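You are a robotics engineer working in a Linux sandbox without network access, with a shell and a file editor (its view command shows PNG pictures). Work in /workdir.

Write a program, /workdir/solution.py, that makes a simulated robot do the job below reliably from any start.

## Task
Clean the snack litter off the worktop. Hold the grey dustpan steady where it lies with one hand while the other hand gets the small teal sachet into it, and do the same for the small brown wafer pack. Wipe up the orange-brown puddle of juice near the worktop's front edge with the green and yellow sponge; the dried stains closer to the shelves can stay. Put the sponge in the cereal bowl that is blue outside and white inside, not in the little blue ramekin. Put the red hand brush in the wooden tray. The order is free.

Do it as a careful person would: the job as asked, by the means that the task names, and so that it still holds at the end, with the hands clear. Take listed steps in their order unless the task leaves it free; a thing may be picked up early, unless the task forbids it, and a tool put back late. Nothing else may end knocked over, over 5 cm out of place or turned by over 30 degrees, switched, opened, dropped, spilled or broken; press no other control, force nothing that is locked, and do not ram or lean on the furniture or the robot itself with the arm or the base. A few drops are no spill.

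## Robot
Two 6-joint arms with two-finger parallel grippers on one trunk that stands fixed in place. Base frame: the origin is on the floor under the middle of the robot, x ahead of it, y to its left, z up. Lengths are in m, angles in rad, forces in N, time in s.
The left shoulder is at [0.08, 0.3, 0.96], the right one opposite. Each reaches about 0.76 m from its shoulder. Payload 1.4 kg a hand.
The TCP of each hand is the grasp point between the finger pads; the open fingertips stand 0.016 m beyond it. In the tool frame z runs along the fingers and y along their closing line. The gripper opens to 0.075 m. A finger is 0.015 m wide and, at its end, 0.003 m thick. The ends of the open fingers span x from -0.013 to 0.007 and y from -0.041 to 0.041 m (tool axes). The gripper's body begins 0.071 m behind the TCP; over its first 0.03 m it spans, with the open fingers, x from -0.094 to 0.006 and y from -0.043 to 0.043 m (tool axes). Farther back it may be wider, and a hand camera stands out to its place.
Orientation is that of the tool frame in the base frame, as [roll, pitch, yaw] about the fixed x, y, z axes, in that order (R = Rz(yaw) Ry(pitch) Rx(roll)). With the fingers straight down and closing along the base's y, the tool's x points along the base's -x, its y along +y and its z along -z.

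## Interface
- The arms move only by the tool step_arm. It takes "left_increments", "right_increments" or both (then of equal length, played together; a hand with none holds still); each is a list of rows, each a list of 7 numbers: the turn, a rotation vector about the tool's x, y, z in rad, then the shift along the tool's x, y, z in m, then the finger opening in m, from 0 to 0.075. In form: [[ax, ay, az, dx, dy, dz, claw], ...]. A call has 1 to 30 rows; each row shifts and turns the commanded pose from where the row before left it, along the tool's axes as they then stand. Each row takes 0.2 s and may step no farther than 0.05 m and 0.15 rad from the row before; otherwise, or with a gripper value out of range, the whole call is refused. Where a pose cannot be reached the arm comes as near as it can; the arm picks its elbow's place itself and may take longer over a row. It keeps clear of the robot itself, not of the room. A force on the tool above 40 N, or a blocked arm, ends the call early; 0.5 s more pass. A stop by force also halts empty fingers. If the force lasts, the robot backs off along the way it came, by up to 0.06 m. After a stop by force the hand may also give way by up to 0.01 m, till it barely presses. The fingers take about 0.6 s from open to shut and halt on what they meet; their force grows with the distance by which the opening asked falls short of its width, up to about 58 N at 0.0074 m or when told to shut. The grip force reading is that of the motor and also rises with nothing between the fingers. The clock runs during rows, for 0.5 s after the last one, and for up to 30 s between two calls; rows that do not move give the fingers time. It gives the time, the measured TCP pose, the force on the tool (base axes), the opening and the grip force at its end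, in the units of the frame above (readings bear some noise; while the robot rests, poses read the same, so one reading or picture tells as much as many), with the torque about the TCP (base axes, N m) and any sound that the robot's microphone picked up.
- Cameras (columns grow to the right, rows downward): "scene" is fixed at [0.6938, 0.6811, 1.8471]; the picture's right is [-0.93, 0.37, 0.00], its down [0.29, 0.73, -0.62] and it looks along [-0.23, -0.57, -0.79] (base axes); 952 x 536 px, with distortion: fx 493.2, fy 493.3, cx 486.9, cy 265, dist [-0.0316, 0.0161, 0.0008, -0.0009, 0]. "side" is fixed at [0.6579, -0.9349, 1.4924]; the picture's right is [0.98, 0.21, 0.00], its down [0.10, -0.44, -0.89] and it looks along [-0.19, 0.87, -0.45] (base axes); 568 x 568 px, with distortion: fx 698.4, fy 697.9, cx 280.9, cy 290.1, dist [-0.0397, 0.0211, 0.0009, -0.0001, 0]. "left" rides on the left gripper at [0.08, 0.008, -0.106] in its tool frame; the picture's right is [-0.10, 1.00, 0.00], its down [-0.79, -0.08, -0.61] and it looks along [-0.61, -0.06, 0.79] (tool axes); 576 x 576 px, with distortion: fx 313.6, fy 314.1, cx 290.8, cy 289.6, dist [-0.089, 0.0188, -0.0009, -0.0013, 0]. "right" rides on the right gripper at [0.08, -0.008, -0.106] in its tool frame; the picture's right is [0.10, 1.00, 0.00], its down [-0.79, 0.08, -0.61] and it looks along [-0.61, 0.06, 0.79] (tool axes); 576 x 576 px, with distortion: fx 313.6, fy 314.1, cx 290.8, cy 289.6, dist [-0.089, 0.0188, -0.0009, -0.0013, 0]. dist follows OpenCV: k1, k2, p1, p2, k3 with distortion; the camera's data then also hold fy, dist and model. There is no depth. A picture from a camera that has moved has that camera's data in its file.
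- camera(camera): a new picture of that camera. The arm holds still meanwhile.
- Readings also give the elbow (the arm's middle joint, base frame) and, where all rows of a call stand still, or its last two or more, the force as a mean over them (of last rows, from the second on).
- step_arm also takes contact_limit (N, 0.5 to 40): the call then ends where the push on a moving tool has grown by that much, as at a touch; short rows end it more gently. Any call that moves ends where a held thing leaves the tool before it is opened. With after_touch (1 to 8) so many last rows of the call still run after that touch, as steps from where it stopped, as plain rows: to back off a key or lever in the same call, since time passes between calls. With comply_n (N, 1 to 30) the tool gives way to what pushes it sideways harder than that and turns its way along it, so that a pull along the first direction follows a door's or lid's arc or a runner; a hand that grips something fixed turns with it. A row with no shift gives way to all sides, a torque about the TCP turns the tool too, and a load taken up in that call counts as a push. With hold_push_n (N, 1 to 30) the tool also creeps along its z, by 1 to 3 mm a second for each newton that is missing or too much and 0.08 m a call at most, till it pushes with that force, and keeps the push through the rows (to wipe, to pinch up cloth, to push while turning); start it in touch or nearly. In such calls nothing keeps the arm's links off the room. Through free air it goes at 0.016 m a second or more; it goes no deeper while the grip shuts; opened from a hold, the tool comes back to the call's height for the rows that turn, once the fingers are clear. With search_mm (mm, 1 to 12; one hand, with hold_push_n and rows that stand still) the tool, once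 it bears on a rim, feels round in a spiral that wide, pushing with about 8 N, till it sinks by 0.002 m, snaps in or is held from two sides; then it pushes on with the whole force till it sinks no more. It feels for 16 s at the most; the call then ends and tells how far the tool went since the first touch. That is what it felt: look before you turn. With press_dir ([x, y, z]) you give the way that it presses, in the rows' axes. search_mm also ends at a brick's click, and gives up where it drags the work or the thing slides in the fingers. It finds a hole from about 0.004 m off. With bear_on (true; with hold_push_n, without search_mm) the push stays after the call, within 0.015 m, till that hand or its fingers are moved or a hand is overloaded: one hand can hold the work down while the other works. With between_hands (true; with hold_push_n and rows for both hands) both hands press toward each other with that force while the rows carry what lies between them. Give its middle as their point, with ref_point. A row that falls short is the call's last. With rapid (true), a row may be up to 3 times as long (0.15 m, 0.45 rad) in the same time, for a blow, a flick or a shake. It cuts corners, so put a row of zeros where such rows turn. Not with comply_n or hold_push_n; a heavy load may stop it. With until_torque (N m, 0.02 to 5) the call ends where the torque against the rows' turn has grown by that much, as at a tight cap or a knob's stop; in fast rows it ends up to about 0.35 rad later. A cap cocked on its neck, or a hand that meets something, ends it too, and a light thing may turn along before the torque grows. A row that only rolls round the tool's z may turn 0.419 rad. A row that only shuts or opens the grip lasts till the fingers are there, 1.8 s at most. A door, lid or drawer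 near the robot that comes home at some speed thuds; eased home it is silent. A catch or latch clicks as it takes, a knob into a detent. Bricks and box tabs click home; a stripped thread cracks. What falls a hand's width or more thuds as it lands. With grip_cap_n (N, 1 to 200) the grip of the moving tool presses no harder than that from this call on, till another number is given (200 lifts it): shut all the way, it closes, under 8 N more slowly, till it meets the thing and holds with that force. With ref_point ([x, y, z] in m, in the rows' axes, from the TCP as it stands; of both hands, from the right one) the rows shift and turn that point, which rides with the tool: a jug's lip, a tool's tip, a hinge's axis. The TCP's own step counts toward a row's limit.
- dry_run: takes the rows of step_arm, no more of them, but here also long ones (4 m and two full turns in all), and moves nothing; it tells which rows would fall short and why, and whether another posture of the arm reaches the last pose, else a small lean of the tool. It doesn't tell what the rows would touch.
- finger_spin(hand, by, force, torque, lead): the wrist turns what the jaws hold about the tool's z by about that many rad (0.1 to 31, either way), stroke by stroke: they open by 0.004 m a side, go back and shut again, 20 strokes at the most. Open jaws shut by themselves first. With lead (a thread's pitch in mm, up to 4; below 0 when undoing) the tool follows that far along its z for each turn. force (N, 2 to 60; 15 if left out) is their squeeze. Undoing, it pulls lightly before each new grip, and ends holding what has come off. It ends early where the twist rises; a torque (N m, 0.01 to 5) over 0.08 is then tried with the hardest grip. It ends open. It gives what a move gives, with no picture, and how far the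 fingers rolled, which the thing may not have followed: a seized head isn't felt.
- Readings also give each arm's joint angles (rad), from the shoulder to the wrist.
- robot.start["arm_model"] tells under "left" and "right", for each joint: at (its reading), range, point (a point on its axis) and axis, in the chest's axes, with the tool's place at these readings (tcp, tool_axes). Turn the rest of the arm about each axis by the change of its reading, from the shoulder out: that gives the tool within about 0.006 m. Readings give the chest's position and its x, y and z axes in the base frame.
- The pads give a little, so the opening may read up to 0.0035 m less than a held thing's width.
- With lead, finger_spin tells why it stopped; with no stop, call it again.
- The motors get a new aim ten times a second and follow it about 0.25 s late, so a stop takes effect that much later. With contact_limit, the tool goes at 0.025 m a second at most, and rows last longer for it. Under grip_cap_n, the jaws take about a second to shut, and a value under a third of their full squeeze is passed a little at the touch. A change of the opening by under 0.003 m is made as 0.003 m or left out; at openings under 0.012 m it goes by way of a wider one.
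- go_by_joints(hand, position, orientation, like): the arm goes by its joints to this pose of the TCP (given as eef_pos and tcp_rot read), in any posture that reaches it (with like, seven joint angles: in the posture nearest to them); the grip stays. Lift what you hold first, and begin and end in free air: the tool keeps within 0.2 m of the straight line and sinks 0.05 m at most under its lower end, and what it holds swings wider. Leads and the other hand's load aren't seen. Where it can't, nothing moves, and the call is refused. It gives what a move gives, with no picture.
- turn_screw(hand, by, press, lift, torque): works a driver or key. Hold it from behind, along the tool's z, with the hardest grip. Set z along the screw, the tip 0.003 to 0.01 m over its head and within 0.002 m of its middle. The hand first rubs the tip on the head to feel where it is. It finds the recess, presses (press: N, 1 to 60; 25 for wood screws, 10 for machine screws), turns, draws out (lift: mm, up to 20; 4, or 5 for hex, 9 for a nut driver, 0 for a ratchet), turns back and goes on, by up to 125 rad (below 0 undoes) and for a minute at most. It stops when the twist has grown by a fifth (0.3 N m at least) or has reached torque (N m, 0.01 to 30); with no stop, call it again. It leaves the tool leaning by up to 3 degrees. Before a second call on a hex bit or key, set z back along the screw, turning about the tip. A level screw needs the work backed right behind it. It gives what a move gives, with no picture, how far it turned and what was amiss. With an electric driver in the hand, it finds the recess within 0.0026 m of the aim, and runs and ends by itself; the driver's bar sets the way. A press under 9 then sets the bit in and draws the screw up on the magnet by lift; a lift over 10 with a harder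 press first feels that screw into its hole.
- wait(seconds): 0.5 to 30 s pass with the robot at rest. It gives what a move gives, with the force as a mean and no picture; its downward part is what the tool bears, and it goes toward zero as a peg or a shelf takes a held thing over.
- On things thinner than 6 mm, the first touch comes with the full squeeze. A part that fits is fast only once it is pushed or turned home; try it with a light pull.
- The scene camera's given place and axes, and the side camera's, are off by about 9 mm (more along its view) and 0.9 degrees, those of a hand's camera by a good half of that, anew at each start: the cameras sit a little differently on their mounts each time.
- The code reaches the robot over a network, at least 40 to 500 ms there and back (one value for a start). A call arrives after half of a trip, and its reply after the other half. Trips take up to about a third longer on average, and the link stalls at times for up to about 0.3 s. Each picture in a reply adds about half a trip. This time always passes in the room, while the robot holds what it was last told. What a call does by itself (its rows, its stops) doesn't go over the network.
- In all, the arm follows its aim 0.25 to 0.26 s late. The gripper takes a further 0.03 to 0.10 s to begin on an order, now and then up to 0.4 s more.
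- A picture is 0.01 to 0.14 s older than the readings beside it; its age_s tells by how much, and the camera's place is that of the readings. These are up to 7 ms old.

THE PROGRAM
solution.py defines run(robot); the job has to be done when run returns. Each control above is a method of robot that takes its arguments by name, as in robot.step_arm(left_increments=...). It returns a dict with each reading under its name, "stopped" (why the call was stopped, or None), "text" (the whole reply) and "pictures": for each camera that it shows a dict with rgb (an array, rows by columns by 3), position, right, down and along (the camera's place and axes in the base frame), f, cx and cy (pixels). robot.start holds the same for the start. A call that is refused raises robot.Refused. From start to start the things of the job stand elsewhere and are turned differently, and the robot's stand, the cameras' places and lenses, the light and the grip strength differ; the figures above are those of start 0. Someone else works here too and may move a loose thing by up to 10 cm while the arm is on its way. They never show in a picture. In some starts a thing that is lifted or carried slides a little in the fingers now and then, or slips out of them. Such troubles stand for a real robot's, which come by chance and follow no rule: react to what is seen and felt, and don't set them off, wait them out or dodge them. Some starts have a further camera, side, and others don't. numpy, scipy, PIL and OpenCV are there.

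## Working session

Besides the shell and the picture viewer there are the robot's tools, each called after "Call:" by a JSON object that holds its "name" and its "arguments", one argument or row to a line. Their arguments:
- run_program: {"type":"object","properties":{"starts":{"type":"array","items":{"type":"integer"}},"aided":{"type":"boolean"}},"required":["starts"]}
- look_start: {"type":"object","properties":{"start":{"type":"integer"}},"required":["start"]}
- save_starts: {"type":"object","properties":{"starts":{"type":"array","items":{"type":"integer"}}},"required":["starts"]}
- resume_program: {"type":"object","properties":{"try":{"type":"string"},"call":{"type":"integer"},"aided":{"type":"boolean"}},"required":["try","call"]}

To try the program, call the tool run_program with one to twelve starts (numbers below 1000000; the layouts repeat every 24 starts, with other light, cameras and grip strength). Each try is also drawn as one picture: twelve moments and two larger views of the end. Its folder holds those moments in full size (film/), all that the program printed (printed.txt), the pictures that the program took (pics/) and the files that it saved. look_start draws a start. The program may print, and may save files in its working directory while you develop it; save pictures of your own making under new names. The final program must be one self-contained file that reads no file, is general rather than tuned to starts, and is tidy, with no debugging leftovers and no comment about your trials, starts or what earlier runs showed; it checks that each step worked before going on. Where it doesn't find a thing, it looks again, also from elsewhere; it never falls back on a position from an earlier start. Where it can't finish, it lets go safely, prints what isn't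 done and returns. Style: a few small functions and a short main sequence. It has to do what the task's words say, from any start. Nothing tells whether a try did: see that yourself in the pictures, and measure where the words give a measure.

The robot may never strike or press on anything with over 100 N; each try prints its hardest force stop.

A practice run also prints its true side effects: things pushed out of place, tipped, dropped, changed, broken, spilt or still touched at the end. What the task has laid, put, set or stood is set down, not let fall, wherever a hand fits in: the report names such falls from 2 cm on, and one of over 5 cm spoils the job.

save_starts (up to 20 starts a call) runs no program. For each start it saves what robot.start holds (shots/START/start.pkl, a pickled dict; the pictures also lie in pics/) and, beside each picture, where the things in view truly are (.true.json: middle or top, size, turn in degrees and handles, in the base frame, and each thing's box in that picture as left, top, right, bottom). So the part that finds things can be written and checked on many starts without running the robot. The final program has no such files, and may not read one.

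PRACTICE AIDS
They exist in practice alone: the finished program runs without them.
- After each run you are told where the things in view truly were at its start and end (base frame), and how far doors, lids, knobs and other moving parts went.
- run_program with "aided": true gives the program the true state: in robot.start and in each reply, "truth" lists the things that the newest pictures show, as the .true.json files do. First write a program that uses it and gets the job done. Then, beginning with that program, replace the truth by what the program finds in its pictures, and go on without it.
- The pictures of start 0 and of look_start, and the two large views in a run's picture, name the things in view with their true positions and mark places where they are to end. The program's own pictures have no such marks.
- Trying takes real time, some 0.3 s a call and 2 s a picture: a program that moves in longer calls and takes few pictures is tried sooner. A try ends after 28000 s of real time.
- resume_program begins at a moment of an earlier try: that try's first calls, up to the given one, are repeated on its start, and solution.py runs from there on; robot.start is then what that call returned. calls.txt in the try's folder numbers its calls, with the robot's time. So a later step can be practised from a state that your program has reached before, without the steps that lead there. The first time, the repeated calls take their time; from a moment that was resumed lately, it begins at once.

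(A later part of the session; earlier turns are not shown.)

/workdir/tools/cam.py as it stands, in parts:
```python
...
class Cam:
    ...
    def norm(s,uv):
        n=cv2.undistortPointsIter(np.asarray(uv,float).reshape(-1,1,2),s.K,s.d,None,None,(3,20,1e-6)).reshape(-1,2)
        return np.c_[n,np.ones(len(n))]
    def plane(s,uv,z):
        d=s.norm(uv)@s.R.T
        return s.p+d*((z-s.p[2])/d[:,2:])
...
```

View /workdir/view/a.png

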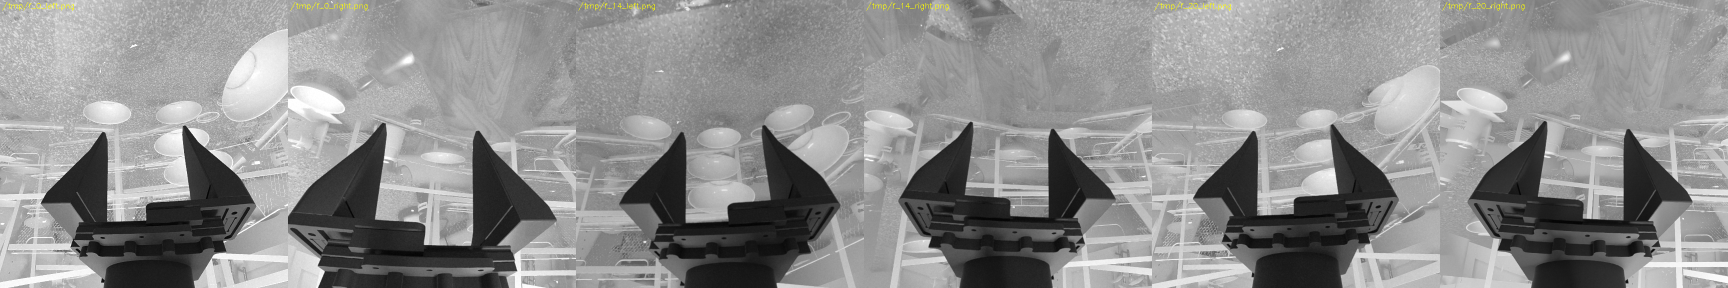

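```bash
cd /workdir; cat > solution.py <<'E'
import pickle
import numpy as np
from scipy.spatial.transform import Rotation as Rot

JOINTS = [0, 1, 3, 4, 5, 6]
OPEN = 0.075
SURVEY = {
    "left": [(0.33, 0.44, 1.15, 15, 36, 0), (0.33, 0.30, 1.15, 0, 36, 0), (0.37, 0.10, 1.13, -15, 38, 0),
             (0.54, 0.22, 1.07, -5, 38, 0), (0.45, 0.28, 1.05, 0, 22, 45), (0.43, 0.36, 1.05, 0, 20, -45)],
    "right": [(0.33, -0.38, 1.15, 0, 36, 0), (0.33, -0.18, 1.15, 10, 36, 0), (0.38, 0.0, 1.10, 20, 38, 0),
              (0.42, -0.06, 1.06, 20, 30, -45), (0.44, 0.0, 1.06, 30, 36, 45), (0.54, -0.10, 1.07, 25, 44, 0)],
}


def turn(vec):
    return Rot.from_rotvec(vec).as_matrix()


def facing(heading, pitch, roll=0.0):
    return Rot.from_euler("ZYZ", np.stack(np.broadcast_arrays(heading, np.pi - pitch, roll), -1)).as_matrix()


class Arm:
    def __init__(self, robot, side):
        self.robot, self.side, self.reply = robot, side, robot.start
        model = robot.start["arm_model"][side]
        chest = np.array(robot.start["chest position"])
        self.home, limits, self.axes, points = (np.array(model[k])[JOINTS] for k in ("at", "range", "axis", "point"))
        self.low, self.high = limits[:, 0] + [0, 0, 0.12, 0.02, 0.05, 0.05], limits[:, 1] - 0.02
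        self.points, self.tcp = points + chest, model["tcp"] + chest
        self.tool = Rot.from_matrix(np.transpose(model["tool_axes"])).as_matrix()
        self.offset = np.zeros(6)
        self.aim, self.claw = self.joints, OPEN

    @property
    def joints(self):
        return np.array(self.reply[self.side + "_joint angles"])[JOINTS]

    def chain(self, q):
        q = np.atleast_2d(q)
        rot, shift, points, axes = np.tile(np.eye(3), (len(q), 1, 1)), np.zeros((len(q), 3)), [], []
        for point, axis, angle in zip(self.points, self.axes, (q - self.home).T):
            points.append(rot @ point + shift)
            axes.append(rot @ axis)
            rot = rot @ turn(np.outer(angle, axis))
            shift = points[-1] - rot @ point
        pos, axes = rot @ self.tcp + shift, np.stack(axes, 1)
        return pos, rot @ self.tool, np.concatenate([np.cross(axes, pos[:, None] - np.stack(points, 1)), 0.2 * axes], 2)

    def pose(self, q=None):
        pos, rot, _ = self.chain((self.joints if q is None else q) + self.offset)
        return pos[0], rot[0]

    def solve(self, pos, rot):
        pos, rot = np.reshape(pos, (-1, 3)), np.reshape(rot, (-1, 3, 3))
        q = np.tile([0, 0.5, 1.1, 1.0, 1.57, 0], (len(pos), 1))
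        for _ in range(25):
            at, held, slope = self.chain(q + self.offset)
            miss = np.c_[pos - at, 0.2 * Rot.from_matrix(rot @ held.transpose(0, 2, 1)).as_rotvec()]
            pull = slope @ miss[..., None]
            slope[((q <= self.low) & (pull[..., 0] < 0)) | ((q >= self.high) & (pull[..., 0] > 0))] = 0
            step = np.linalg.solve(slope @ slope.transpose(0, 2, 1) + 1e-4 * np.eye(6), slope @ miss[..., None])
            q = np.clip(q + np.clip(step[..., 0], -0.4, 0.4), self.low, self.high)
        return q, np.linalg.norm(miss, axis=1)

    def play(self, path, **options):
        pos, rot, _ = self.chain(np.vstack([self.aim, path]))
        turns = Rot.from_matrix(rot[:-1].transpose(0, 2, 1) @ rot[1:]).as_rotvec()
        shifts = np.einsum("nji,nj->ni", rot[:-1], np.diff(pos, axis=0))
        rows = np.c_[turns, shifts, np.full(len(turns), self.claw)].tolist()
        for first in range(0, len(rows), 30):
            self.reply = self.robot.step_arm(**{self.side + "_increments": rows[first:first + 30]}, **options)
            if self.reply["stopped"]:
                self.aim = self.joints
                return False
        self.aim = path[-1]
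        return True

    def move(self, pos, rot, step=0.04, **options):
        here, held = self.pose(self.aim)
        swing = Rot.from_matrix(held.T @ rot).as_rotvec()
        count = int(1.6 * max(np.linalg.norm(pos - here) / step, np.linalg.norm(swing) / 0.13)) + 1
        share = (1 - np.cos(np.linspace(0, np.pi, count + 1)[1:, None])) / 2
        path, miss = self.solve(here + share * (pos - here), held @ turn(share * swing))
        if miss.max() > 0.002: print("miss", self.side, np.round(pos, 2), miss.max().round(3), miss[-1].round(3))
        return self.play(path, **options)


def run(robot):
    log, worst = [("start", robot.start, robot.start)], 0
    for side in ("left", "right"):
        arm = Arm(robot, side)
        pos, rot = arm.pose()
        if pos[2] < 1.02: arm.move(np.r_[pos[:2], 1.02], rot)
        for x, y, z, *angles in SURVEY[side]:
            arm.move(np.array([x, y, z]), facing(*np.radians(angles)))
            worst = max(worst, np.linalg.norm(arm.pose()[0] - [x, y, z]))
            log.append((side, robot.camera(camera=side), arm.reply))
        arm.move(np.array([0.3, 0.38 if side == "left" else -0.38, 1.1]), facing(0, 0.45))
    print("worst", round(worst, 4))
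    pickle.dump(log, open("log.pkl", "wb"))
E
python3 - <<'E'
import pickle,time,numpy as np,solution as S
class R: start=pickle.load(open('shots/0/start.pkl','rb'))
for side in S.SURVEY:
    a=S.Arm(R,side)
    for x,y,z,*an in S.SURVEY[side]:
        t=time.time();q,m=a.solve([x,y,z],S.facing(*np.radians(an)));print(side,np.round(q,2),m.round(4),round(time.time()-t,3))
print(S.facing(0,0).round(2),S.facing(0,.5).round(2))
E
```

```text
left [[-0.53 -0.09  1.27  1.35  1.41 -0.22]] [0.] 0.006
left [[ 0.   -0.22  1.38  1.35  1.57  0.  ]] [0.] 0.005
left [[0.64 0.09 1.21 1.22 1.8  0.3 ]] [0.] 0.006
left [[0.18 0.47 0.98 1.04 1.63 0.07]] [0.] 0.006
left [[ 0.14  0.27  1.26  1.23  1.62 -0.65]] [0.] 0.005
left [[-0.26  0.26  1.26  1.28  1.48  0.54]] [0.] 0.005
right [[-0.37 -0.16  1.33  1.38  1.36 -0.3 ]] [0.] 0.005
right [[ 0.48 -0.11  1.29  1.36  1.75  0.25]] [0.] 0.006
right [[0.82 0.34 1.02 1.18 1.86 0.38]] [0.] 0.006
right [[ 0.7   0.36  1.14  1.15  1.74 -0.48]] [0.] 0.005
right [[0.62 0.4  1.13 0.98 1.63 0.86]] [0.] 0.006
right [[ 0.39  0.5   0.98  0.89  1.54 -0.04]] [0.] 0.006
[[-1.  0.  0.]
 [ 0.  1.  0.]
 [-0.  0. -1.]] [[-0.88  0.    0.48]
 [ 0.    1.    0.  ]
 [-0.48  0.   -0.88]]
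```

Call:
{"name": "run_program", "arguments": {
  "starts": [0,1,2,3,4,7,8,10,12,15,19,21],
  "aided": true
}}

```text
start 0: the program ran to its end; ended at 41 s after 26 calls; force stops 0; side effects: sponge was laid on the spill, not wiped over it; picture: runs/005_start0/film.png
truly, at the start (base frame, m): dustpan middle [0.542, 0.05, 0.912], turned 0.0 degrees; mint sachet middle [0.44, 0.212, 0.913], turned -101.0 degrees; wafer pack middle [0.757, 0.257, 0.927], turned -99.0 degrees; sponge middle [0.457, 0.441, 0.896]; cereal bowl middle [0.648, 0.385, 0.914], turned -84.0 degrees; hand brush middle [0.507, -0.133, 0.919], turned 176.0 degrees; wooden tray middle [0.585, -0.33, 0.911], turned 0.0 degrees; flour scoop middle [0.48, -0.6, 0.901], turned -70.0 degrees
truly, at the end (base frame, m): dustpan middle [0.542, 0.05, 0.912], turned 0.0 degrees; mint sachet middle [0.44, 0.212, 0.913], turned -101.0 degrees; wafer pack middle [0.757, 0.257, 0.927], turned -99.0 degrees; sponge middle [0.457, 0.441, 0.896]; cereal bowl middle [0.648, 0.385, 0.914], turned -84.0 degrees; hand brush middle [0.507, -0.133, 0.919], turned 176.0 degrees; wooden tray middle [0.585, -0.33, 0.911], turned 0.0 degrees; flour scoop middle [0.48, -0.6, 0.901], turned -70.0 degrees; kitchen scale tare button middle [0.664, 0.535, 0.899], slid to -0.0 (shut 0.0, open 0.002)
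truly, parts that move: kitchen scale tare button slides from 0 (shut) to 2 (open) mm: -0 at the start, -0 to -0 on the way, -0 at the end
miss right [ 0.33 -0.38  1.15] 0.003 0.0
worst 0.0058

start 1: the program ran to its end; ended at 40 s after 26 calls; force stops 0; side effects: sponge was laid on the spill, not wiped over it; picture: runs/005_start1/film.png
truly, at the start (base frame, m): dustpan middle [0.542, 0.05, 0.912], turned 0.0 degrees; mint sachet middle [0.544, 0.303, 0.913], turned -40.0 degrees; wafer pack middle [0.762, 0.218, 0.927], turned 119.0 degrees; sponge middle [0.404, 0.453, 0.896]; cereal bowl middle [0.693, 0.386, 0.914], turned -171.0 degrees; hand brush middle [0.479, -0.125, 0.919], turned 0.0 degrees; wooden tray middle [0.585, -0.33, 0.911], turned 0.0 degrees; flour scoop middle [0.48, -0.6, 0.901], turned -70.0 degrees; kitchen scale tare button middle [0.664, 0.535, 0.899], slid to -0.0 (shut 0.0, open 0.002)
truly, at the end (base frame, m): dustpan middle [0.542, 0.05, 0.912], turned 0.0 degrees; mint sachet middle [0.544, 0.303, 0.913], turned -40.0 degrees; wafer pack middle [0.762, 0.218, 0.927], turned 119.0 degrees; sponge middle [0.404, 0.453, 0.896]; cereal bowl middle [0.693, 0.386, 0.914], turned -171.0 degrees; hand brush middle [0.479, -0.125, 0.919], turned 0.0 degrees; wooden tray middle [0.585, -0.33, 0.911], turned 0.0 degrees; flour scoop middle [0.48, -0.6, 0.901], turned -70.0 degrees; kitchen scale tare button middle [0.664, 0.535, 0.899], slid to -0.0 (shut 0.0, open 0.002)
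truly, parts that move: kitchen scale tare button slides from 0 (shut) to 2 (open) mm: -0 at the start, -0 to -0 on the way, -0 at the end
miss left [0.33 0.44 1.15] 0.002 0.0
miss right [ 0.33 -0.38  1.15] 0.003 0.0
worst 0.0049

start 2: the program ran to its end; ended at 42 s after 26 calls; force stops 0; side effects: sponge was laid on the spill, not wiped over it; picture: runs/005_start2/film.png
truly, at the start (base frame, m): dustpan middle [0.492, 0.0, 0.912], turned 0.0 degrees; mint sachet middle [0.482, 0.225, 0.913], turned -77.0 degrees; wafer pack middle [0.488, 0.173, 0.927], turned 21.0 degrees; sponge middle [0.368, 0.484, 0.896]; cereal bowl middle [0.614, 0.32, 0.914], turned -84.0 degrees; hand brush middle [0.596, -0.176, 0.919], turned -175.0 degrees; wooden tray middle [0.535, -0.38, 0.911], turned 0.0 degrees; flour scoop middle [0.43, -0.65, 0.901], turned -70.0 degrees; kitchen scale tare button middle [0.614, 0.485, 0.899], slid to -0.0 (shut 0.0, open 0.002)
truly, at the end (base frame, m): dustpan middle [0.492, 0.0, 0.912], turned 0.0 degrees; mint sachet middle [0.482, 0.225, 0.913], turned -77.0 degrees; wafer pack middle [0.488, 0.173, 0.927], turned 21.0 degrees; sponge middle [0.368, 0.484, 0.896]; cereal bowl middle [0.614, 0.32, 0.914], turned -84.0 degrees; hand brush middle [0.596, -0.176, 0.919], turned -175.0 degrees; wooden tray middle [0.535, -0.38, 0.911], turned 0.0 degrees; flour scoop middle [0.43, -0.65, 0.901], turned -70.0 degrees; kitchen scale tare button middle [0.614, 0.485, 0.899], slid to -0.0 (shut 0.0, open 0.002); ramekin middle [0.47, 0.71, 0.903], turned -90.0 degrees; jar lid middle [0.65, -0.63, 0.972], turned -90.0 degrees
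truly, parts that move: kitchen scale tare button slides from 0 (shut) to 2 (open) mm: -0 at the start, -0 to -0 on the way, -0 at the end
miss right [ 0.33 -0.38  1.15] 0.003 0.0
worst 0.0051

start 3: the program ran to its end; ended at 42 s after 26 calls; force stops 0; side effects: sponge was laid on the spill, not wiped over it; picture: runs/005_start3/film.png
truly, at the start (base frame, m): dustpan middle [0.504, -0.09, 0.912], turned -3.0 degrees; mint sachet middle [0.592, 0.133, 0.913], turned -158.0 degrees; wafer pack middle [0.669, 0.138, 0.927], turned 52.0 degrees; sponge middle [0.427, 0.41, 0.896]; cereal bowl middle [0.55, 0.24, 0.914], turned -90.0 degrees; hand brush middle [0.604, -0.278, 0.919], turned -173.0 degrees; wooden tray middle [0.535, -0.48, 0.911], turned 0.0 degrees; kitchen scale tare button middle [0.614, 0.385, 0.899], slid to -0.0 (shut 0.0, open 0.002); flour scoop middle [0.43, -0.75, 0.901], turned -70.0 degrees; ramekin middle [0.47, 0.61, 0.903], turned -90.0 degrees; kitchen scale middle [0.7, 0.44, 0.889], turned -90.0 degrees
truly, at the end (base frame, m): dustpan middle [0.504, -0.09, 0.912], turned -3.0 degrees; mint sachet middle [0.592, 0.133, 0.913], turned -158.0 degrees; wafer pack middle [0.669, 0.138, 0.927], turned 52.0 degrees; sponge middle [0.427, 0.41, 0.896]; cereal bowl middle [0.55, 0.24, 0.914], turned -90.0 degrees; hand brush middle [0.604, -0.278, 0.919], turned -173.0 degrees; wooden tray middle [0.535, -0.48, 0.911], turned 0.0 degrees; ramekin middle [0.47, 0.61, 0.903], turned -90.0 degrees; kitchen scale tare button middle [0.614, 0.385, 0.899], slid to -0.0 (shut 0.0, open 0.002); ramekin middle [0.6, 0.62, 0.903], turned -90.0 degrees; flour scoop middle [0.43, -0.75, 0.901], turned -70.0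 degrees
truly, parts that move: kitchen scale tare button slides from 0 (shut) to 2 (open) mm: -0 at the start, -0 to -0 on the way, -0 at the end
miss left [0.33 0.44 1.15] 0.003 0.0
miss right [ 0.33 -0.38  1.15] 0.003 0.0
worst 0.0077

start 4: the program ran to its end; ended at 52 s after 26 calls; force stops 0; side effects: sponge was laid on the spill, not wiped over it; picture: runs/005_start4/film.png
truly, at the start (base frame, m): dustpan middle [0.652, -0.005, 0.912], turned 3.0 degrees; mint sachet middle [0.56, 0.222, 0.913], turned 117.0 degrees; wafer pack middle [0.655, 0.198, 0.927], turned -137.0 degrees; sponge middle [0.536, 0.37, 0.896]; cereal bowl middle [0.687, 0.346, 0.914], turned 8.0 degrees; hand brush middle [0.479, -0.175, 0.919], turned 0.0 degrees; wooden tray middle [0.585, -0.38, 0.911], turned 0.0 degrees; flour scoop middle [0.48, -0.65, 0.901], turned -70.0 degrees; kitchen scale tare button middle [0.664, 0.485, 0.899], slid to -0.0 (shut 0.0, open 0.002)
truly, at the end (base frame, m): dustpan middle [0.652, -0.005, 0.912], turned 3.0 degrees; mint sachet middle [0.56, 0.222, 0.913], turned 117.0 degrees; wafer pack middle [0.655, 0.198, 0.927], turned -137.0 degrees; sponge middle [0.536, 0.37, 0.896]; cereal bowl middle [0.687, 0.346, 0.914], turned 8.0 degrees; hand brush middle [0.479, -0.175, 0.919], turned 0.0 degrees; wooden tray middle [0.585, -0.38, 0.911], turned 0.0 degrees; flour scoop middle [0.48, -0.65, 0.901], turned -70.0 degrees; kitchen scale tare button middle [0.664, 0.485, 0.899], slid to -0.0 (shut 0.0, open 0.002); ramekin middle [0.52, 0.71, 0.903], turned -90.0 degrees
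truly, parts that move: kitchen scale tare button slides from 0 (shut) to 2 (open) mm: -0 at the start, -0 to -0 on the way, -0 at the end
miss left [0.33 0.44 1.15] 0.004 0.0
miss right [ 0.33 -0.38  1.15] 0.003 0.0
worst 0.0058

start 7: the program ran to its end; ended at 40 s after 26 calls; force stops 0; side effects: sponge was laid on the spill, not wiped over it; picture: runs/005_start7/film.png
truly, at the start (base frame, m): dustpan middle [0.542, 0.0, 0.912], turned 0.0 degrees; mint sachet middle [0.387, 0.149, 0.913], turned -11.0 degrees; wafer pack middle [0.712, 0.173, 0.927], turned 158.0 degrees; sponge middle [0.504, 0.422, 0.896]; cereal bowl middle [0.687, 0.318, 0.914], turned 85.0 degrees; hand brush middle [0.479, -0.175, 0.919], turned 0.0 degrees; wooden tray middle [0.585, -0.38, 0.911], turned 0.0 degrees; flour scoop middle [0.48, -0.65, 0.901], turned -70.0 degrees; kitchen scale tare button middle [0.664, 0.485, 0.899], slid to -0.0 (shut 0.0, open 0.002)
truly, at the end (base frame, m): dustpan middle [0.542, 0.0, 0.912], turned 0.0 degrees; mint sachet middle [0.387, 0.149, 0.913], turned -11.0 degrees; wafer pack middle [0.712, 0.173, 0.927], turned 158.0 degrees; sponge middle [0.504, 0.422, 0.896]; cereal bowl middle [0.687, 0.318, 0.914], turned 85.0 degrees; hand brush middle [0.479, -0.175, 0.919], turned 0.0 degrees; wooden tray middle [0.585, -0.38, 0.911], turned 0.0 degrees; flour scoop middle [0.48, -0.65, 0.901], turned -70.0 degrees; kitchen scale tare button middle [0.664, 0.485, 0.899], slid to -0.0 (shut 0.0, open 0.002); ramekin middle [0.52, 0.71, 0.903], turned -90.0 degrees
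truly, parts that move: kitchen scale tare button slides from 0 (shut) to 2 (open) mm: -0 at the start, -0 to -0 on the way, -0 at the end
miss right [ 0.33 -0.38  1.15] 0.003 0.0
worst 0.0061

start 8: the program ran to its end; ended at 47 s after 28 calls; force stops 0; side effects: sponge was laid on the spill, not wiped over it; picture: runs/005_start8/film.png
truly, at the start (base frame, m): dustpan middle [0.65, 0.014, 0.912], turned 179.0 degrees; mint sachet middle [0.544, 0.175, 0.913], turned -42.0 degrees; wafer pack middle [0.658, 0.226, 0.927], turned -36.0 degrees; sponge middle [0.483, 0.44, 0.896]; cereal bowl middle [0.65, 0.34, 0.914], turned -90.0 degrees; hand brush middle [0.529, -0.175, 0.919], turned 0.0 degrees; wooden tray middle [0.635, -0.38, 0.911], turned 0.0 degrees; flour scoop middle [0.53, -0.65, 0.901], turned -70.0 degrees; kitchen scale tare button middle [0.714, 0.485, 0.899], slid to -0.0 (shut 0.0, open 0.002)
truly, at the end (base frame, m): dustpan middle [0.65, 0.014, 0.912], turned 179.0 degrees; mint sachet middle [0.544, 0.175, 0.913], turned -42.0 degrees; wafer pack middle [0.658, 0.226, 0.927], turned -36.0 degrees; sponge middle [0.483, 0.44, 0.896]; cereal bowl middle [0.65, 0.34, 0.914], turned -90.0 degrees; hand brush middle [0.529, -0.175, 0.919], turned 0.0 degrees; wooden tray middle [0.635, -0.38, 0.911], turned 0.0 degrees; flour scoop middle [0.53, -0.65, 0.901], turned -70.0 degrees
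truly, parts that move: kitchen scale tare button slides from 0 (shut) to 2 (open) mm: -0 at the start, -0 to -0 on the way, -0 at the end
worst 0.0064

start 10: the program ran to its end; ended at 51 s after 26 calls; force stops 0; side effects: sponge was laid on the spill, not wiped over it; picture: runs/005_start10/film.png
truly, at the start (base frame, m): dustpan middle [0.496, 0.042, 0.912], turned -1.0 degrees; mint sachet middle [0.586, 0.229, 0.913], turned 154.0 degrees; wafer pack middle [0.733, 0.157, 0.927], turned -9.0 degrees; sponge middle [0.421, 0.479, 0.896]; cereal bowl middle [0.6, 0.34, 0.914], turned -90.0 degrees; hand brush middle [0.479, -0.175, 0.919], turned 0.0 degrees; wooden tray middle [0.585, -0.38, 0.911], turned 0.0 degrees; flour scoop middle [0.48, -0.65, 0.901], turned -70.0 degrees; kitchen scale tare button middle [0.664, 0.485, 0.899], slid to -0.0 (shut 0.0, open 0.002)
truly, at the end (base frame, m): dustpan middle [0.496, 0.042, 0.912], turned -1.0 degrees; mint sachet middle [0.586, 0.229, 0.913], turned 154.0 degrees; wafer pack middle [0.733, 0.157, 0.927], turned -9.0 degrees; sponge middle [0.421, 0.479, 0.896]; cereal bowl middle [0.6, 0.34, 0.914], turned -90.0 degrees; hand brush middle [0.479, -0.175, 0.919], turned 0.0 degrees; wooden tray middle [0.585, -0.38, 0.911], turned 0.0 degrees; flour scoop middle [0.48, -0.65, 0.901], turned -70.0 degrees; kitchen scale tare button middle [0.664, 0.485, 0.899], slid to -0.0 (shut 0.0, open 0.002); ramekin middle [0.52, 0.71, 0.903], turned -90.0 degrees
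truly, parts that move: kitchen scale tare button slides from 0 (shut) to 2 (open) mm: -0 at the start, -0 to -0 on the way, -0 at the end
worst 0.006

start 12: the program ran to its end; ended at 41 s after 26 calls; force stops 0; side effects: sponge was laid on the spill, not wiped over it; picture: runs/005_start12/film.png
truly, at the start (base frame, m): dustpan middle [0.542, 0.05, 0.912], turned 0.0 degrees; mint sachet middle [0.571, 0.267, 0.913], turned 63.0 degrees; wafer pack middle [0.517, 0.339, 0.927], turned 177.0 degrees; sponge middle [0.454, 0.442, 0.896]; cereal bowl middle [0.657, 0.416, 0.914], turned -89.0 degrees; hand brush middle [0.625, -0.127, 0.919], turned -178.0 degrees; wooden tray middle [0.585, -0.33, 0.911], turned 0.0 degrees; flour scoop middle [0.48, -0.6, 0.901], turned -70.0 degrees
truly, at the end (base frame, m): dustpan middle [0.542, 0.05, 0.912], turned 0.0 degrees; mint sachet middle [0.571, 0.267, 0.913], turned 63.0 degrees; wafer pack middle [0.517, 0.339, 0.927], turned 177.0 degrees; sponge middle [0.454, 0.442, 0.896]; cereal bowl middle [0.657, 0.416, 0.914], turned -89.0 degrees; hand brush middle [0.625, -0.127, 0.919], turned -178.0 degrees; wooden tray middle [0.585, -0.33, 0.911], turned 0.0 degrees; flour scoop middle [0.48, -0.6, 0.901], turned -70.0 degrees; kitchen scale tare button middle [0.664, 0.535, 0.899], slid to -0.0 (shut 0.0, open 0.002)
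truly, parts that move: kitchen scale tare button slides from 0 (shut) to 2 (open) mm: -0 at the start, -0 to -0 on the way, -0 at the end
miss left [0.33 0.44 1.15] 0.002 0.0
miss right [ 0.33 -0.38  1.15] 0.003 0.0
worst 0.007

start 15: the program ran to its end; ended at 41 s after 26 calls; force stops 0; side effects: sponge was laid on the spill, not wiped over it; picture: runs/005_start15/film.png
truly, at the start (base frame, m): dustpan middle [0.542, 0.1, 0.912], turned 0.0 degrees; mint sachet middle [0.525, 0.307, 0.913], turned 149.0 degrees; wafer pack middle [0.623, 0.257, 0.927], turned -19.0 degrees; sponge middle [0.411, 0.554, 0.896]; cereal bowl middle [0.612, 0.441, 0.914], turned 173.0 degrees; hand brush middle [0.587, -0.069, 0.919], turned -176.0 degrees; wooden tray middle [0.585, -0.28, 0.911], turned 0.0 degrees; flour scoop middle [0.48, -0.55, 0.901], turned -70.0 degrees; cereal bowl middle [0.5, -0.78, 0.914], turned -90.0 degrees
truly, at the end (base frame, m): dustpan middle [0.542, 0.1, 0.912], turned 0.0 degrees; mint sachet middle [0.525, 0.307, 0.913], turned 149.0 degrees; wafer pack middle [0.623, 0.257, 0.927], turned -19.0 degrees; sponge middle [0.411, 0.554, 0.896]; cereal bowl middle [0.612, 0.441, 0.914], turned 173.0 degrees; hand brush middle [0.587, -0.069, 0.919], turned -176.0 degrees; wooden tray middle [0.585, -0.28, 0.911], turned 0.0 degrees; flour scoop middle [0.48, -0.55, 0.901], turned -70.0 degrees; jar lid middle [0.7, -0.53, 0.972], turned -90.0 degrees
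truly, parts that move: kitchen scale tare button slides from 0 (shut) to 2 (open) mm: -0 at the start, -0 to -0 on the way, -0 at the end; dial turns from 0 (shut) to 355 (open) degrees: 0 at the start, 0 to 0 on the way, 0 at the end; top right pantry counter drawer slides from 0 (shut) to 705 (open) mm: 0 at the start, 0 to 0 on the way, 0 at the end
miss left [0.33 0.44 1.15] 0.002 0.0
miss right [ 0.33 -0.38  1.15] 0.003 0.0
worst 0.0052

start 19: the program ran to its end; ended at 39 s after 26 calls; force stops 0; side effects: sponge was laid on the spill, not wiped over it; picture: runs/005_start19/film.png
truly, at the start (base frame, m): dustpan middle [0.548, -0.031, 0.912], turned 2.0 degrees; mint sachet middle [0.533, 0.162, 0.913], turned 153.0 degrees; wafer pack middle [0.532, 0.235, 0.927], turned -12.0 degrees; sponge middle [0.42, 0.432, 0.896]; cereal bowl middle [0.642, 0.304, 0.914], turned -178.0 degrees; hand brush middle [0.646, -0.215, 0.919], turned 178.0 degrees; wooden tray middle [0.585, -0.43, 0.911], turned 0.0 degrees; flour scoop middle [0.48, -0.7, 0.901], turned -70.0 degrees; kitchen scale tare button middle [0.664, 0.435, 0.899], slid to -0.0 (shut 0.0, open 0.002); ramekin middle [0.52, 0.66, 0.903], turned -90.0 degrees
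truly, at the end (base frame, m): dustpan middle [0.548, -0.031, 0.912], turned 2.0 degrees; mint sachet middle [0.533, 0.162, 0.913], turned 153.0 degrees; wafer pack middle [0.532, 0.235, 0.927], turned -12.0 degrees; sponge middle [0.42, 0.432, 0.896]; cereal bowl middle [0.642, 0.304, 0.914], turned -178.0 degrees; hand brush middle [0.646, -0.215, 0.919], turned 178.0 degrees; wooden tray middle [0.585, -0.43, 0.911], turned 0.0 degrees; ramekin middle [0.52, 0.66, 0.903], turned -90.0 degrees; flour scoop middle [0.48, -0.7, 0.901], turned -70.0 degrees; kitchen scale tare button middle [0.664, 0.435, 0.899], slid to -0.0 (shut 0.0, open 0.002)
truly, parts that move: kitchen scale tare button slides from 0 (shut) to 2 (open) mm: -0 at the start, -0 to -0 on the way, -0 at the end
miss right [ 0.33 -0.38  1.15] 0.003 0.0
worst 0.0068

start 21: the program ran to its end; ended at 41 s after 26 calls; force stops 0; side effects: sponge was laid on the spill, not wiped over it; picture: runs/005_start21/film.png
truly, at the start (base frame, m): dustpan middle [0.542, 0.1, 0.912], turned 0.0 degrees; mint sachet middle [0.524, 0.318, 0.913], turned 127.0 degrees; wafer pack middle [0.73, 0.29, 0.927], turned -172.0 degrees; sponge middle [0.431, 0.613, 0.896]; cereal bowl middle [0.707, 0.426, 0.914], turned -151.0 degrees; hand brush middle [0.465, -0.053, 0.919], turned 0.0 degrees; wooden tray middle [0.585, -0.28, 0.911], turned 0.0 degrees; flour scoop middle [0.48, -0.55, 0.901], turned -70.0 degrees; cereal bowl middle [0.5, -0.78, 0.914], turned -90.0 degrees
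truly, at the end (base frame, m): dustpan middle [0.542, 0.1, 0.912], turned 0.0 degrees; mint sachet middle [0.524, 0.318, 0.913], turned 127.0 degrees; wafer pack middle [0.73, 0.29, 0.927], turned -172.0 degrees; sponge middle [0.431, 0.613, 0.896]; cereal bowl middle [0.707, 0.426, 0.914], turned -151.0 degrees; hand brush middle [0.465, -0.053, 0.919], turned 0.0 degrees; wooden tray middle [0.585, -0.28, 0.911], turned 0.0 degrees; flour scoop middle [0.48, -0.55, 0.901], turned -70.0 degrees; jar lid middle [0.7, -0.53, 0.972], turned -90.0 degrees
truly, parts that move: kitchen scale tare button slides from 0 (shut) to 2 (open) mm: -0 at the start, -0 to -0 on the way, -0 at the end; dial turns from 0 (shut) to 355 (open) degrees: 0 at the start, 0 to 0 on the way, 0 at the end
miss right [ 0.33 -0.38  1.15] 0.003 0.0
worst 0.0061
```

```bash
cd /workdir
cp solution.py tools/survey_prog.py
cat > /tmp/t1.py <<'E'
import sys,pickle,time,itertools,cv2,numpy as np
sys.path[:0]=['/workdir','/workdir/tools']
from cam import Cam
def ortho_feats(cam,res=0.001):
    c=cam.p
    x=(0.3,0.85);y=(c[1]-0.45,c[1]+0.45)
    rgb=cam.rgb.copy();g=cv2.cvtColor(rgb,cv2.COLOR_RGB2GRAY)
    m=np.zeros_like(rgb);m[4:240,4:-4]=255
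    top=cv2.cvtColor(cam.top(0.88,x,y,res),cv2.COLOR_RGB2GRAY);cam.rgb=m;mm=cam.top(0.88,x,y,res)[...,0];cam.rgb=rgb
    k,d=cv2.SIFT_create(3000,contrastThreshold=0.01).detectAndCompute(top,(mm>250).astype('u1'))
    p=np.array([q.pt for q in k]);return np.c_[x[1]-p[:,1]*res,y[1]-p[:,0]*res],d
def raw_feats(cam):
    g=cv2.cvtColor(cam.rgb,cv2.COLOR_RGB2GRAY);m=np.zeros_like(g);m[:240]=1
    k,d=cv2.SIFT_create(3000,contrastThreshold=0.01).detectAndCompute(g,m)
    return cam.plane([q.pt for q in k],0.88)[:,:2],d
for s in (0,1,2,3,4,7,8,10,12,15,19,21):
    L=pickle.load(open(f'runs/005_start{s}/log.pkl','rb'))[1:]
    cams=[Cam(x[1]['pictures'][x[0]]) for x in L]
    for fn in(raw_feats,ortho_feats):
        t=time.time();F=[fn(c) for c in cams];N=np.zeros((12,12),int)
        for i,j in itertools.combinations(range(12),2):
            mm=cv2.BFMatcher().knnMatch(F[i][1],F[j][1],k=2)
            g=np.array([(a.queryIdx,a.trainIdx) for a,b in mm if a.distance<0.8*b.distance]).reshape(-1,2)
            if len(g)<8:continue
            a,b=F[i][0][g[:,0]],F[j][0][g[:,1]];ok=np.linalg.norm(a-b,axis=1)<0.1
            if ok.sum()<8:continue
            H,inl=cv2.findHomography(a[ok],b[ok],cv2.RANSAC,0.0015)
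            if inl.sum()>=12:N[i,j]=N[j,i]=inl.sum()
        print(s,fn.__name__[:3],N.sum(1),'cross',N[:6,6:].sum(),round(time.time()-t,1))
E
python3 /tmp/t1.py
```

```text
0 raw [253 260  87  16 323 453   0  52 272 237 191  50] cross 158 2.0
0 ort [1198 1751 1424  481 1177 1453   16  611 1016  708  881  240] cross 1406 4.8
1 raw [286 422 219  57 451 503  29 162 514 422 419  54] cross 302 2.0
1 ort [1245 1864 1694  447 1406 1483   75  815 1554  947 1424  340] cross 2085 4.7
2 raw [326 430 149  13 539 659  38 157 388 277 335  47] cross 246 1.9
2 ort [1689 2256 1570  649 1246 1763  387 1125 1354  875 1270  708] cross 2227 4.5
3 raw [274 393 203  13 356 449  24 147 392 226 369  62] cross 254 1.8
3 ort [ 735 1252  721  147  618  601  233  685 1111  720 1102  517] cross 1226 4.2
4 raw [303 366 300  42 430 569  14 111 536 396 456  41] cross 342 1.9
4 ort [1590 2777 2775  876 1429 1772  277 1687 2607 1377 2616 1147] cross 4199 4.1
7 raw [462 498 249  70 470 737  17 180 492 378 407  68] cross 266 1.9
7 ort [1848 2349 2329  747 1497 2088  158  876 1367  923 1520  416] cross 1922 4.2
8 raw [625 712 228  30 512 865  24 129 515 381 529  28] cross 214 1.8
8 ort [1763 2315 1775  305 1653 1984  210 1353 1816  940 1829  263] cross 2415 4.1
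10 raw [417 478 143   0 507 558  12 154 496 448 350 129] cross 289 1.7
10 ort [ 993 1402  926  123 1018 1083  102  767 1267 1138  803  538] cross 1257 4.0
12 raw [350 398 202  49 459 478  25 170 516 369 414  36] cross 268 1.8
12 ort [1472 2111 1937  596 1561 1531  197  958 1347  933 1296  223] cross 1796 4.0
15 raw [304 307 140  15 324 414  17  98 316 263 296   0] cross 174 1.7
15 ort [1035 1448  818  307 1087 1138   51  677 1071  601  755  174] cross 1411 4.2
19 raw [366 398 147  22 531 713  14 146 345 279 242  49] cross 199 1.8
19 ort [1554 2256 1908  567 1128 1645  361  961 1151  789 1098  406] cross 1842 4.1
21 raw [501 565 191  83 520 712   0 176 516 376 332  70] cross 212 1.9
21 ort [1840 2243 1330  734 1734 1778   40  406  962  800  604  253] cross 819 3.4/workdir/tools/cam.py:25: RuntimeWarning: overflow encountered in cast
  return cv2.remap(s.rgb,u.reshape(X.shape).astype('f'),v.reshape(X.shape).astype('f'),cv2.INTER_LINEAR)
```

```bash
cd /workdir; cat > part1.py <<'E'
"""Clears snack litter, a spill, a sponge and a hand brush from a worktop with two arms."""
import itertools

import cv2
import numpy as np
from scipy.optimize import least_squares
from scipy.spatial.transform import Rotation as Rot

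TOP = 0.88
OPEN = 0.075
JOINTS = [0, 1, 3, 4, 5, 6]
FINGERTIPS = np.array([[0.006, -0.039, 0.015], [0.006, 0.039, 0.015]])
SURVEY = {
    "left": [(0.33, 0.44, 1.15, 15, 36, 0), (0.33, 0.30, 1.15, 0, 36, 0), (0.37, 0.10, 1.13, -15, 38, 0),
             (0.54, 0.22, 1.07, -5, 38, 0), (0.45, 0.28, 1.05, 0, 22, 45), (0.43, 0.36, 1.05, 0, 20, -45)],
    "right": [(0.33, -0.38, 1.15, 0, 36, 0), (0.33, -0.18, 1.15, 10, 36, 0), (0.38, 0.0, 1.10, 20, 38, 0),
              (0.42, -0.06, 1.06, 20, 30, -45), (0.44, 0.0, 1.06, 30, 36, 45), (0.54, -0.10, 1.07, 25, 44, 0)],
}


def turn(vec):
    return Rot.from_rotvec(vec).as_matrix()


def facing(heading, pitch, roll=0.0):
    return Rot.from_euler("ZYZ", np.stack(np.broadcast_arrays(heading, np.pi - pitch, roll), -1)).as_matrix()


class Arm:
    def __init__(self, robot, side):
        self.robot, self.side, self.reply = robot, side, robot.start
        model, picture = robot.start["arm_model"][side], robot.start["pictures"][side]
        chest = np.array(robot.start["chest position"])
        self.home, limits, self.axes, points = (np.array(model[k])[JOINTS] for k in ("at", "range", "axis", "point"))
        self.low, self.high = limits[:, 0] + [0, 0, 0.12, 0.02, 0.05, 0.05], limits[:, 1] - 0.02
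        self.points, self.tcp = points + chest, model["tcp"] + chest
        self.tool = Rot.from_matrix(np.transpose(model["tool_axes"])).as_matrix()
        lens_axes = np.transpose([picture[k] for k in ("right", "down", "along")])
        self.mount = self.tool.T @ (picture["position"] - self.tcp), Rot.from_matrix(self.tool.T @ lens_axes).as_matrix()
        self.errors = np.zeros(12)
        self.aim, self.claw = self.joints, OPEN

    @property
    def joints(self):
        return np.array(self.reply[self.side + "_joint angles"])[JOINTS]

    def chain(self, q):
        q = np.atleast_2d(q)
        rot, shift, points, axes = np.tile(np.eye(3), (len(q), 1, 1)), np.zeros((len(q), 3)), [], []
        for point, axis, angle in zip(self.points, self.axes, (q - self.home).T):
            points.append(rot @ point + shift)
            axes.append(rot @ axis)
            rot = rot @ turn(np.outer(angle, axis))
            shift = points[-1] - rot @ point
        pos, axes = rot @ self.tcp + shift, np.stack(axes, 1)
        return pos, rot @ self.tool, np.concatenate([np.cross(axes, pos[:, None] - np.stack(points, 1)), 0.2 * axes], 2)

    def pose(self, q=None):
        pos, rot, _ = self.chain((self.joints if q is None else q) + self.errors[:6])
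        return pos[0], rot[0]

    def camera(self, q):
        pos, rot, _ = self.chain(q + self.errors[:6])
        return pos + rot @ (self.mount[0] + self.errors[6:9]), rot @ turn(self.errors[9:]) @ self.mount[1]


class View:
    def __init__(self, arm):
        picture = arm.robot.camera(camera=arm.side)["pictures"][arm.side]
        self.arm, self.joints, self.rgb = arm, arm.joints, picture["rgb"]
        self.focal = np.array([picture["f"], picture.get("fy", picture["f"])])
        self.centre, self.dist = np.array([picture["cx"], picture["cy"]]), picture.get("dist", np.zeros(5))
        self.place()

    def place(self, play=0.0):
        (self.pos,), (self.rot,) = self.arm.camera(self.joints + play)

    def project(self, points):
        local = (points - self.pos) @ self.rot
        flat = local[..., :2] / np.maximum(local[..., 2:], 0.3 * np.linalg.norm(local, axis=-1, keepdims=True))
        square, (k1, k2, p1, p2, _) = (flat ** 2).sum(-1, keepdims=True), self.dist
        bent = flat * (1 + k1 * square + k2 * square ** 2 + 2 * (flat @ [p2, p1])[..., None]) + square * [p2, p1]
        return bent * self.focal + self.centre

    def rays(self, pixels):
        bent = (np.reshape(pixels, (-1, 1, 2)) - self.centre) / self.focal
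        flat = cv2.undistortPoints(bent, np.eye(3), np.asarray(self.dist, float))[:, 0]
        return np.c_[flat, np.ones(len(flat))] @ self.rot.T

    def ground(self, pixels, height=TOP):
        rays = self.rays(pixels)
        return self.pos + rays * (height - self.pos[2]) / np.minimum(rays[:, 2:], -0.01)

    def sample(self, image, points):
        return cv2.remap(image, self.project(points).astype(np.float32), None, cv2.INTER_LINEAR)


def grid(x, y, step, height=TOP):
    xs, ys = np.meshgrid(np.arange(*x, step), np.arange(*y, step), indexing="ij")
    return np.dstack([xs, ys, np.full_like(xs, height)])


def find_hand(views):
    """The hand is what stays dark in every picture; returns its mask and the pixels of both fingertips."""
    light = cv2.GaussianBlur(np.max([v.rgb.mean(2) for v in views], 0), (0, 0), 0.7)
    dark = cv2.morphologyEx(np.uint8(light < 0.6 * np.median(light[:200])), cv2.MORPH_OPEN, np.ones((2, 2)))
    labels = cv2.connectedComponents(dark)[1]
    mask = labels == np.bincount(labels[dark > 0]).argmax()
    rows, cols = np.nonzero(mask)
    halves = [cols < views[0].centre[0], cols >= views[0].centre[0]]
    tips = [half & (rows <= rows[half].min() + 1) for half in halves]
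    return mask, np.array([[cols[tip].mean(), rows[tip].min() - 0.5] for tip in tips])


def speckles(view):
    """Features of the worktop's pattern, found on a top view: their places, camera rays and descriptors."""
    plan = grid((0.3, 0.85), view.pos[1] + np.array([-0.45, 0.45]), 0.001)
    grey = cv2.cvtColor(cv2.blur(view.rgb, (5, 5)), cv2.COLOR_RGB2HSV)[..., 1] < 90
    usable = view.sample(np.uint8(grey & ~view.arm.hidden), plan)
    keys, codes = cv2.SIFT_create(3000, contrastThreshold=0.01).detectAndCompute(
        view.sample(cv2.cvtColor(view.rgb, cv2.COLOR_RGB2GRAY), plan), cv2.erode(usable, np.ones((9, 9))))
    places = plan[0, 0] + 0.001 * np.array([[k.pt[1], k.pt[0], 0] for k in keys]).reshape(-1, 3)
    return places[:, :2], (places - view.pos) @ view.rot, codes


def pair_up(first, second):
    """Camera rays of the speckles that two views share."""
    if min(len(first[0]), len(second[0])) < 12:
        return []
    found = cv2.BFMatcher().knnMatch(first[2], second[2], k=2)
    i, j = np.array([(a.queryIdx, a.trainIdx) for a, b in found if a.distance < 0.8 * b.distance], int).reshape(-1, 2).T
    near = np.linalg.norm(first[0][i] - second[0][j], axis=1) < 0.12
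    i, j = i[near], j[near]
    if len(i) < 12:
        return []
    flat = cv2.findHomography(first[0][i], second[0][j], cv2.RANSAC, 0.0015)[1].ravel() > 0
    return list(zip(first[1][i[flat]], second[1][j[flat]]))[::flat.sum() // 80 + 1] if flat.sum() >= 12 else []


def calibrate(arms, views):
    """Fits joint offsets and camera mounts so that all views agree on the worktop and on the fingertips."""
    own = [[v for v in views if v.arm is arm] for arm in arms]
    tips = []
    for arm, seen in zip(arms, own):
        mask, pixels = find_hand(seen)
        arm.hidden = cv2.dilate(np.uint8(mask), np.ones((7, 7))) > 0
        tips.append(seen[0].rays(pixels) @ seen[0].rot)
    marks = [speckles(v) for v in views]
    pairs = [(i, j, a, b) for i, j in itertools.combinations(range(len(views)), 2) for a, b in pair_up(marks[i], marks[j])]
    if len(pairs) < 200:
        raise Failure("the worktop's pattern is not seen well enough to calibrate the hands")
    i, j, first, second = map(np.array, zip(*pairs))
    spread = np.tile([0.005, 0.008, 0.015, 0.04, 0.04, 0.04, 0.005, 0.005, 0.008, 0.008, 0.008, 0.008], (2, 1))

    def misfit(x):
        play, cameras, on_tips = 0.002 * x[24:].reshape(-1, 6), [], []
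        for arm, errors, seen, tip in zip(arms, spread * x[:24].reshape(2, 12), own, tips):
            arm.errors = errors
            cameras.append(arm.camera(np.array([v.joints + play[views.index(v)] for v in seen])))
            local = (FINGERTIPS - arm.mount[0] - errors[6:9]) @ turn(errors[9:]) @ arm.mount[1]
            on_tips.append(local / local[:, 2:] - tip)
        pos, rot = map(np.concatenate, zip(*cameras))
        rays = np.einsum("nij,nj->ni", rot[i], first)
        spots = pos[i] + rays * (TOP - pos[i, 2:]) / rays[:, 2:]
        local = np.einsum("nji,nj->ni", rot[j], spots - pos[j])
        apart = (local[:, :2] / local[:, 2:] - second[:, :2] / second[:, 2:]) / 0.002
        misfit.apart=apart; misfit.tips=on_tips
        return np.r_[np.arcsinh(apart).ravel(), np.ravel(on_tips) / 0.002, x]

    x = least_squares(misfit, np.zeros(24 + 6 * len(views)), max_nfev=30, ftol=1e-4).x
    misfit(x)
    for view, play in zip(views, 0.002 * x[24:].reshape(-1, 6)):
        view.place(play)
    return misfit,x
E
cat > tools/replay.py <<'E'
import pickle,numpy as np
class Fake:
    def __init__(s,d): s.log=pickle.load(open(d+'/log.pkl','rb'));s.start=s.log[0][1]
    def camera(s,camera): return s.cur
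def load(S,d,pick=None):
    r=Fake(d);arms=[S.Arm(r,h) for h in('left','right')];views=[]
    for k,(h,c,rep) in enumerate(r.log[1:]):
        if pick and k not in pick: continue
        a=arms[h=='right'];a.reply=rep;r.cur=c;views.append(S.View(a))
    T={}
    for x in r.log[::-1]:
        for t in x[1].get('truth',[]):
            if t['centre'][1]>-0.6: T[t['name']]=t
    return r,arms,views,T
E
cat > /tmp/t2.py <<'E'
import sys,time,pickle;sys.path[:0]=['/workdir','/workdir/tools']
import part1 as S,numpy as np,cv2
from replay import *
np.set_printoptions(suppress=True,precision=1,linewidth=170)
for s in map(int,sys.argv[1:]):
    r,arms,views,T=load(S,f'runs/005_start{s}');t=time.time()
    m,x=S.calibrate(arms,views)
    print(s,'n',len(m.apart),'med',np.median(np.abs(m.apart)).round(2),'tips px',(np.array(m.tips)[...,:2]*314).ravel(),'play',x[24:].std().round(2),'t',round(time.time()-t,1))
    E=[]
    for v in views[:6]:
        hsv=cv2.cvtColor(v.rgb,cv2.COLOR_RGB2HSV);mk=((hsv[...,0]>45)&(hsv[...,0]<85)&(hsv[...,1]>60)).astype('u1');mk[260:]=0
        mk=cv2.morphologyEx(mk,cv2.MORPH_OPEN,np.ones((3,3)));cs=cv2.findContours(mk,0,1)[0]
        if not cs:continue
        rr=cv2.minAreaRect((v.ground(max(cs,key=cv2.contourArea)[:,0],0.909)[:,:2]*1000).astype('f'))
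        if 55<min(rr[1])<70 and 88<max(rr[1])<100:E.append(np.array(rr[0])-np.array(T['sponge']['centre'][:2])*1000)
    print('   L',np.degrees(arms[0].errors[:6]),arms[0].errors[6:9]*1000,'R',np.degrees(arms[1].errors[:6]),arms[1].errors[6:9]*1000,'sponge',np.mean(E,0))
    pickle.dump(([(a.errors,a.hidden) for a in arms],[(v.pos,v.rot) for v in views]),open(f'runs/005_start{s}/cal.pkl','wb'))
E
export OMP_NUM_THREADS=1 OPENBLAS_NUM_THREADS=1; python3 /tmp/t2.py 0 1 2 3 4 7 >/tmp/o1 2>&1 & python3 /tmp/t2.py 8 10 12 15 19 21 >/tmp/o2 2>&1; wait; cat /tmp/o1 /tmp/o2
```

```text
0 n 2293 med 0.26 tips px [-0.4 -0.4  0.   0.1 -0.3 -0.2  0.1  0.1] play 1.24 t 9.1
   L [ 0.7  0.7 -1.3  0.6  0.4 -2.5] [ 5.6  2.6 -5. ] R [ 0.   0.6 -1.   1.3  0.7 -3.6] [-5.6  2.1 11.1] sponge [ 6.8 -1.9]
1 n 2548 med 0.24 tips px [-0.2 -0.4 -0.1 -0.2 -0.9 -0.6  0.6  0.4] play 1.04 t 9.4
   L [ 1.8  0.5 -1.1 -1.7  0.2  2.6] [11.3 -1.7 -4.5] R [-0.8  0.6 -0.6  2.8  2.9  0.8] [-2.3 -3.2  1.3] sponge [ 16.7 -13.3]
2 n 2966 med 0.22 tips px [-0.2 -0.5 -0.1  0.1 -1.   0.   0.9 -0. ] play 1.11 t 10.3
   L [ 1.   0.3 -0.5  0.3  0.8  0.4] [-5.   4.9  4.8] R [-0.9  0.1  0.1  2.1 -0.3  1.8] [ 3.9 -3.8  4.3] sponge [ 4.6 -4.1]
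3 n 2189 med 0.33 tips px [ 0.3 -0.1 -0.3 -0.3 -0.8 -0.2  0.9 -0.3] play 1.13 t 10.0
   L [ 1.7  0.1 -0.7 -2.8  1.4  0.1] [ 1.  -1.3  2. ] R [-1.8  0.8 -0.7  1.7 -1.9  0.7] [-3.  -2.4  5. ] sponge [17.3 -7.9]
4 n 3567 med 0.21 tips px [-0.2 -0.3 -0.   0.2 -1.  -0.6  0.9  0.3] play 0.96 t 9.6
   L [ 1.2  0.5 -1.8 -2.4  0.5 -0.6] [2.8 7.8 1.6] R [-0.7  0.6 -1.4 -0.   0.6 -5.2] [ 1.9  2.  -2.9] sponge [21.4 -9.3]
7 n 2576 med 0.23 tips px [-0.3 -0.2 -0.   0.2 -0.4  0.3  0.4 -0. ] play 0.85 t 9.1
   L [ 0.3  0.2 -0.3  1.9 -0.2 -1.4] [ 4.5  2.1 -4.1] R [ 0.1  0.1  0.1  2.3  1.3 -1.1] [-3.3 -0.2 -4.4] sponge [-2.7 -1.7]
8 n 2772 med 0.23 tips px [-0.1 -0.3 -0.3  0.  -0.3  0.3  0.5 -0.6] play 1.13 t 9.0
   L [ 0.5  0.2 -0.3 -0.3 -0.6 -0.5] [-9.7  2.3  1.9] R [-0.9 -0.   0.3  1.5 -0.9  1.7] [-1.2 -2.9  4.6] sponge [ 5.2 -6.4]
10 n 2298 med 0.3 tips px [ 0.  -0.3 -0.1 -0.1 -0.2 -0.1  0.2  0.2] play 1.12 t 9.1
   L [ 0.8  0.5 -0.8  1.4 -0.6 -2.8] [-5.2  1.   9.6] R [-0.9  0.4  0.   3.6 -0.4 -1.1] [-6.7  0.2  7.3] sponge [ 2.2 -4.9]
12 n 2541 med 0.23 tips px [-0.2 -0.6 -0.2  0.4 -0.4 -0.   0.4 -0. ] play 0.71 t 9.6
   L [ 0.7  0.2 -0.8  0.1 -0.9 -3.4] [-1.8 -3.4  4.5] R [-0.2  0.4 -0.7  2.4  2.  -0.9] [  5.6  -3.5 -10.4] sponge [ 6.7 -5.5]
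15 n 2344 med 0.26 tips px [-0.5 -0.3  0.1  0.2 -0.2 -0.2  0.   0.1] play 0.89 t 9.2
   L [ 0.2  0.6 -1.2  0.9  2.7 -0.1] [-1.5  5.3  0.3] R [ 1.3 -0.  -0.3 -1.5  1.4  1.4] [-4.3  1.   6.6] sponge [-0.4  6.8]
19 n 2581 med 0.23 tips px [-0.8 -0.3  0.3  0.4 -0.5 -0.3  0.   0.2] play 1.08 t 10.3
   L [-0.1  0.1 -0.5  1.2  0.2 -1. ] [6.2 0.9 0.4] R [ 1.3  0.3 -0.6  0.2  2.8 -1.6] [-5.6  3.3  5.6] sponge [-1.7  2.8]
21 n 2183 med 0.23 tips px [-0.4  0.   0.1  0.3 -0.1 -0.4 -0.2  0.1] play 0.82 t 7.9
   L [-0.5  0.5 -0.9  2.9  3.1 -1.5] [-4.2  2.1 -2.3] R [ 1.4  0.3 -0.9 -1.1 -0.5  1.3] [-1.1 -0.6  3.5] sponge [-12.   14.9]
```

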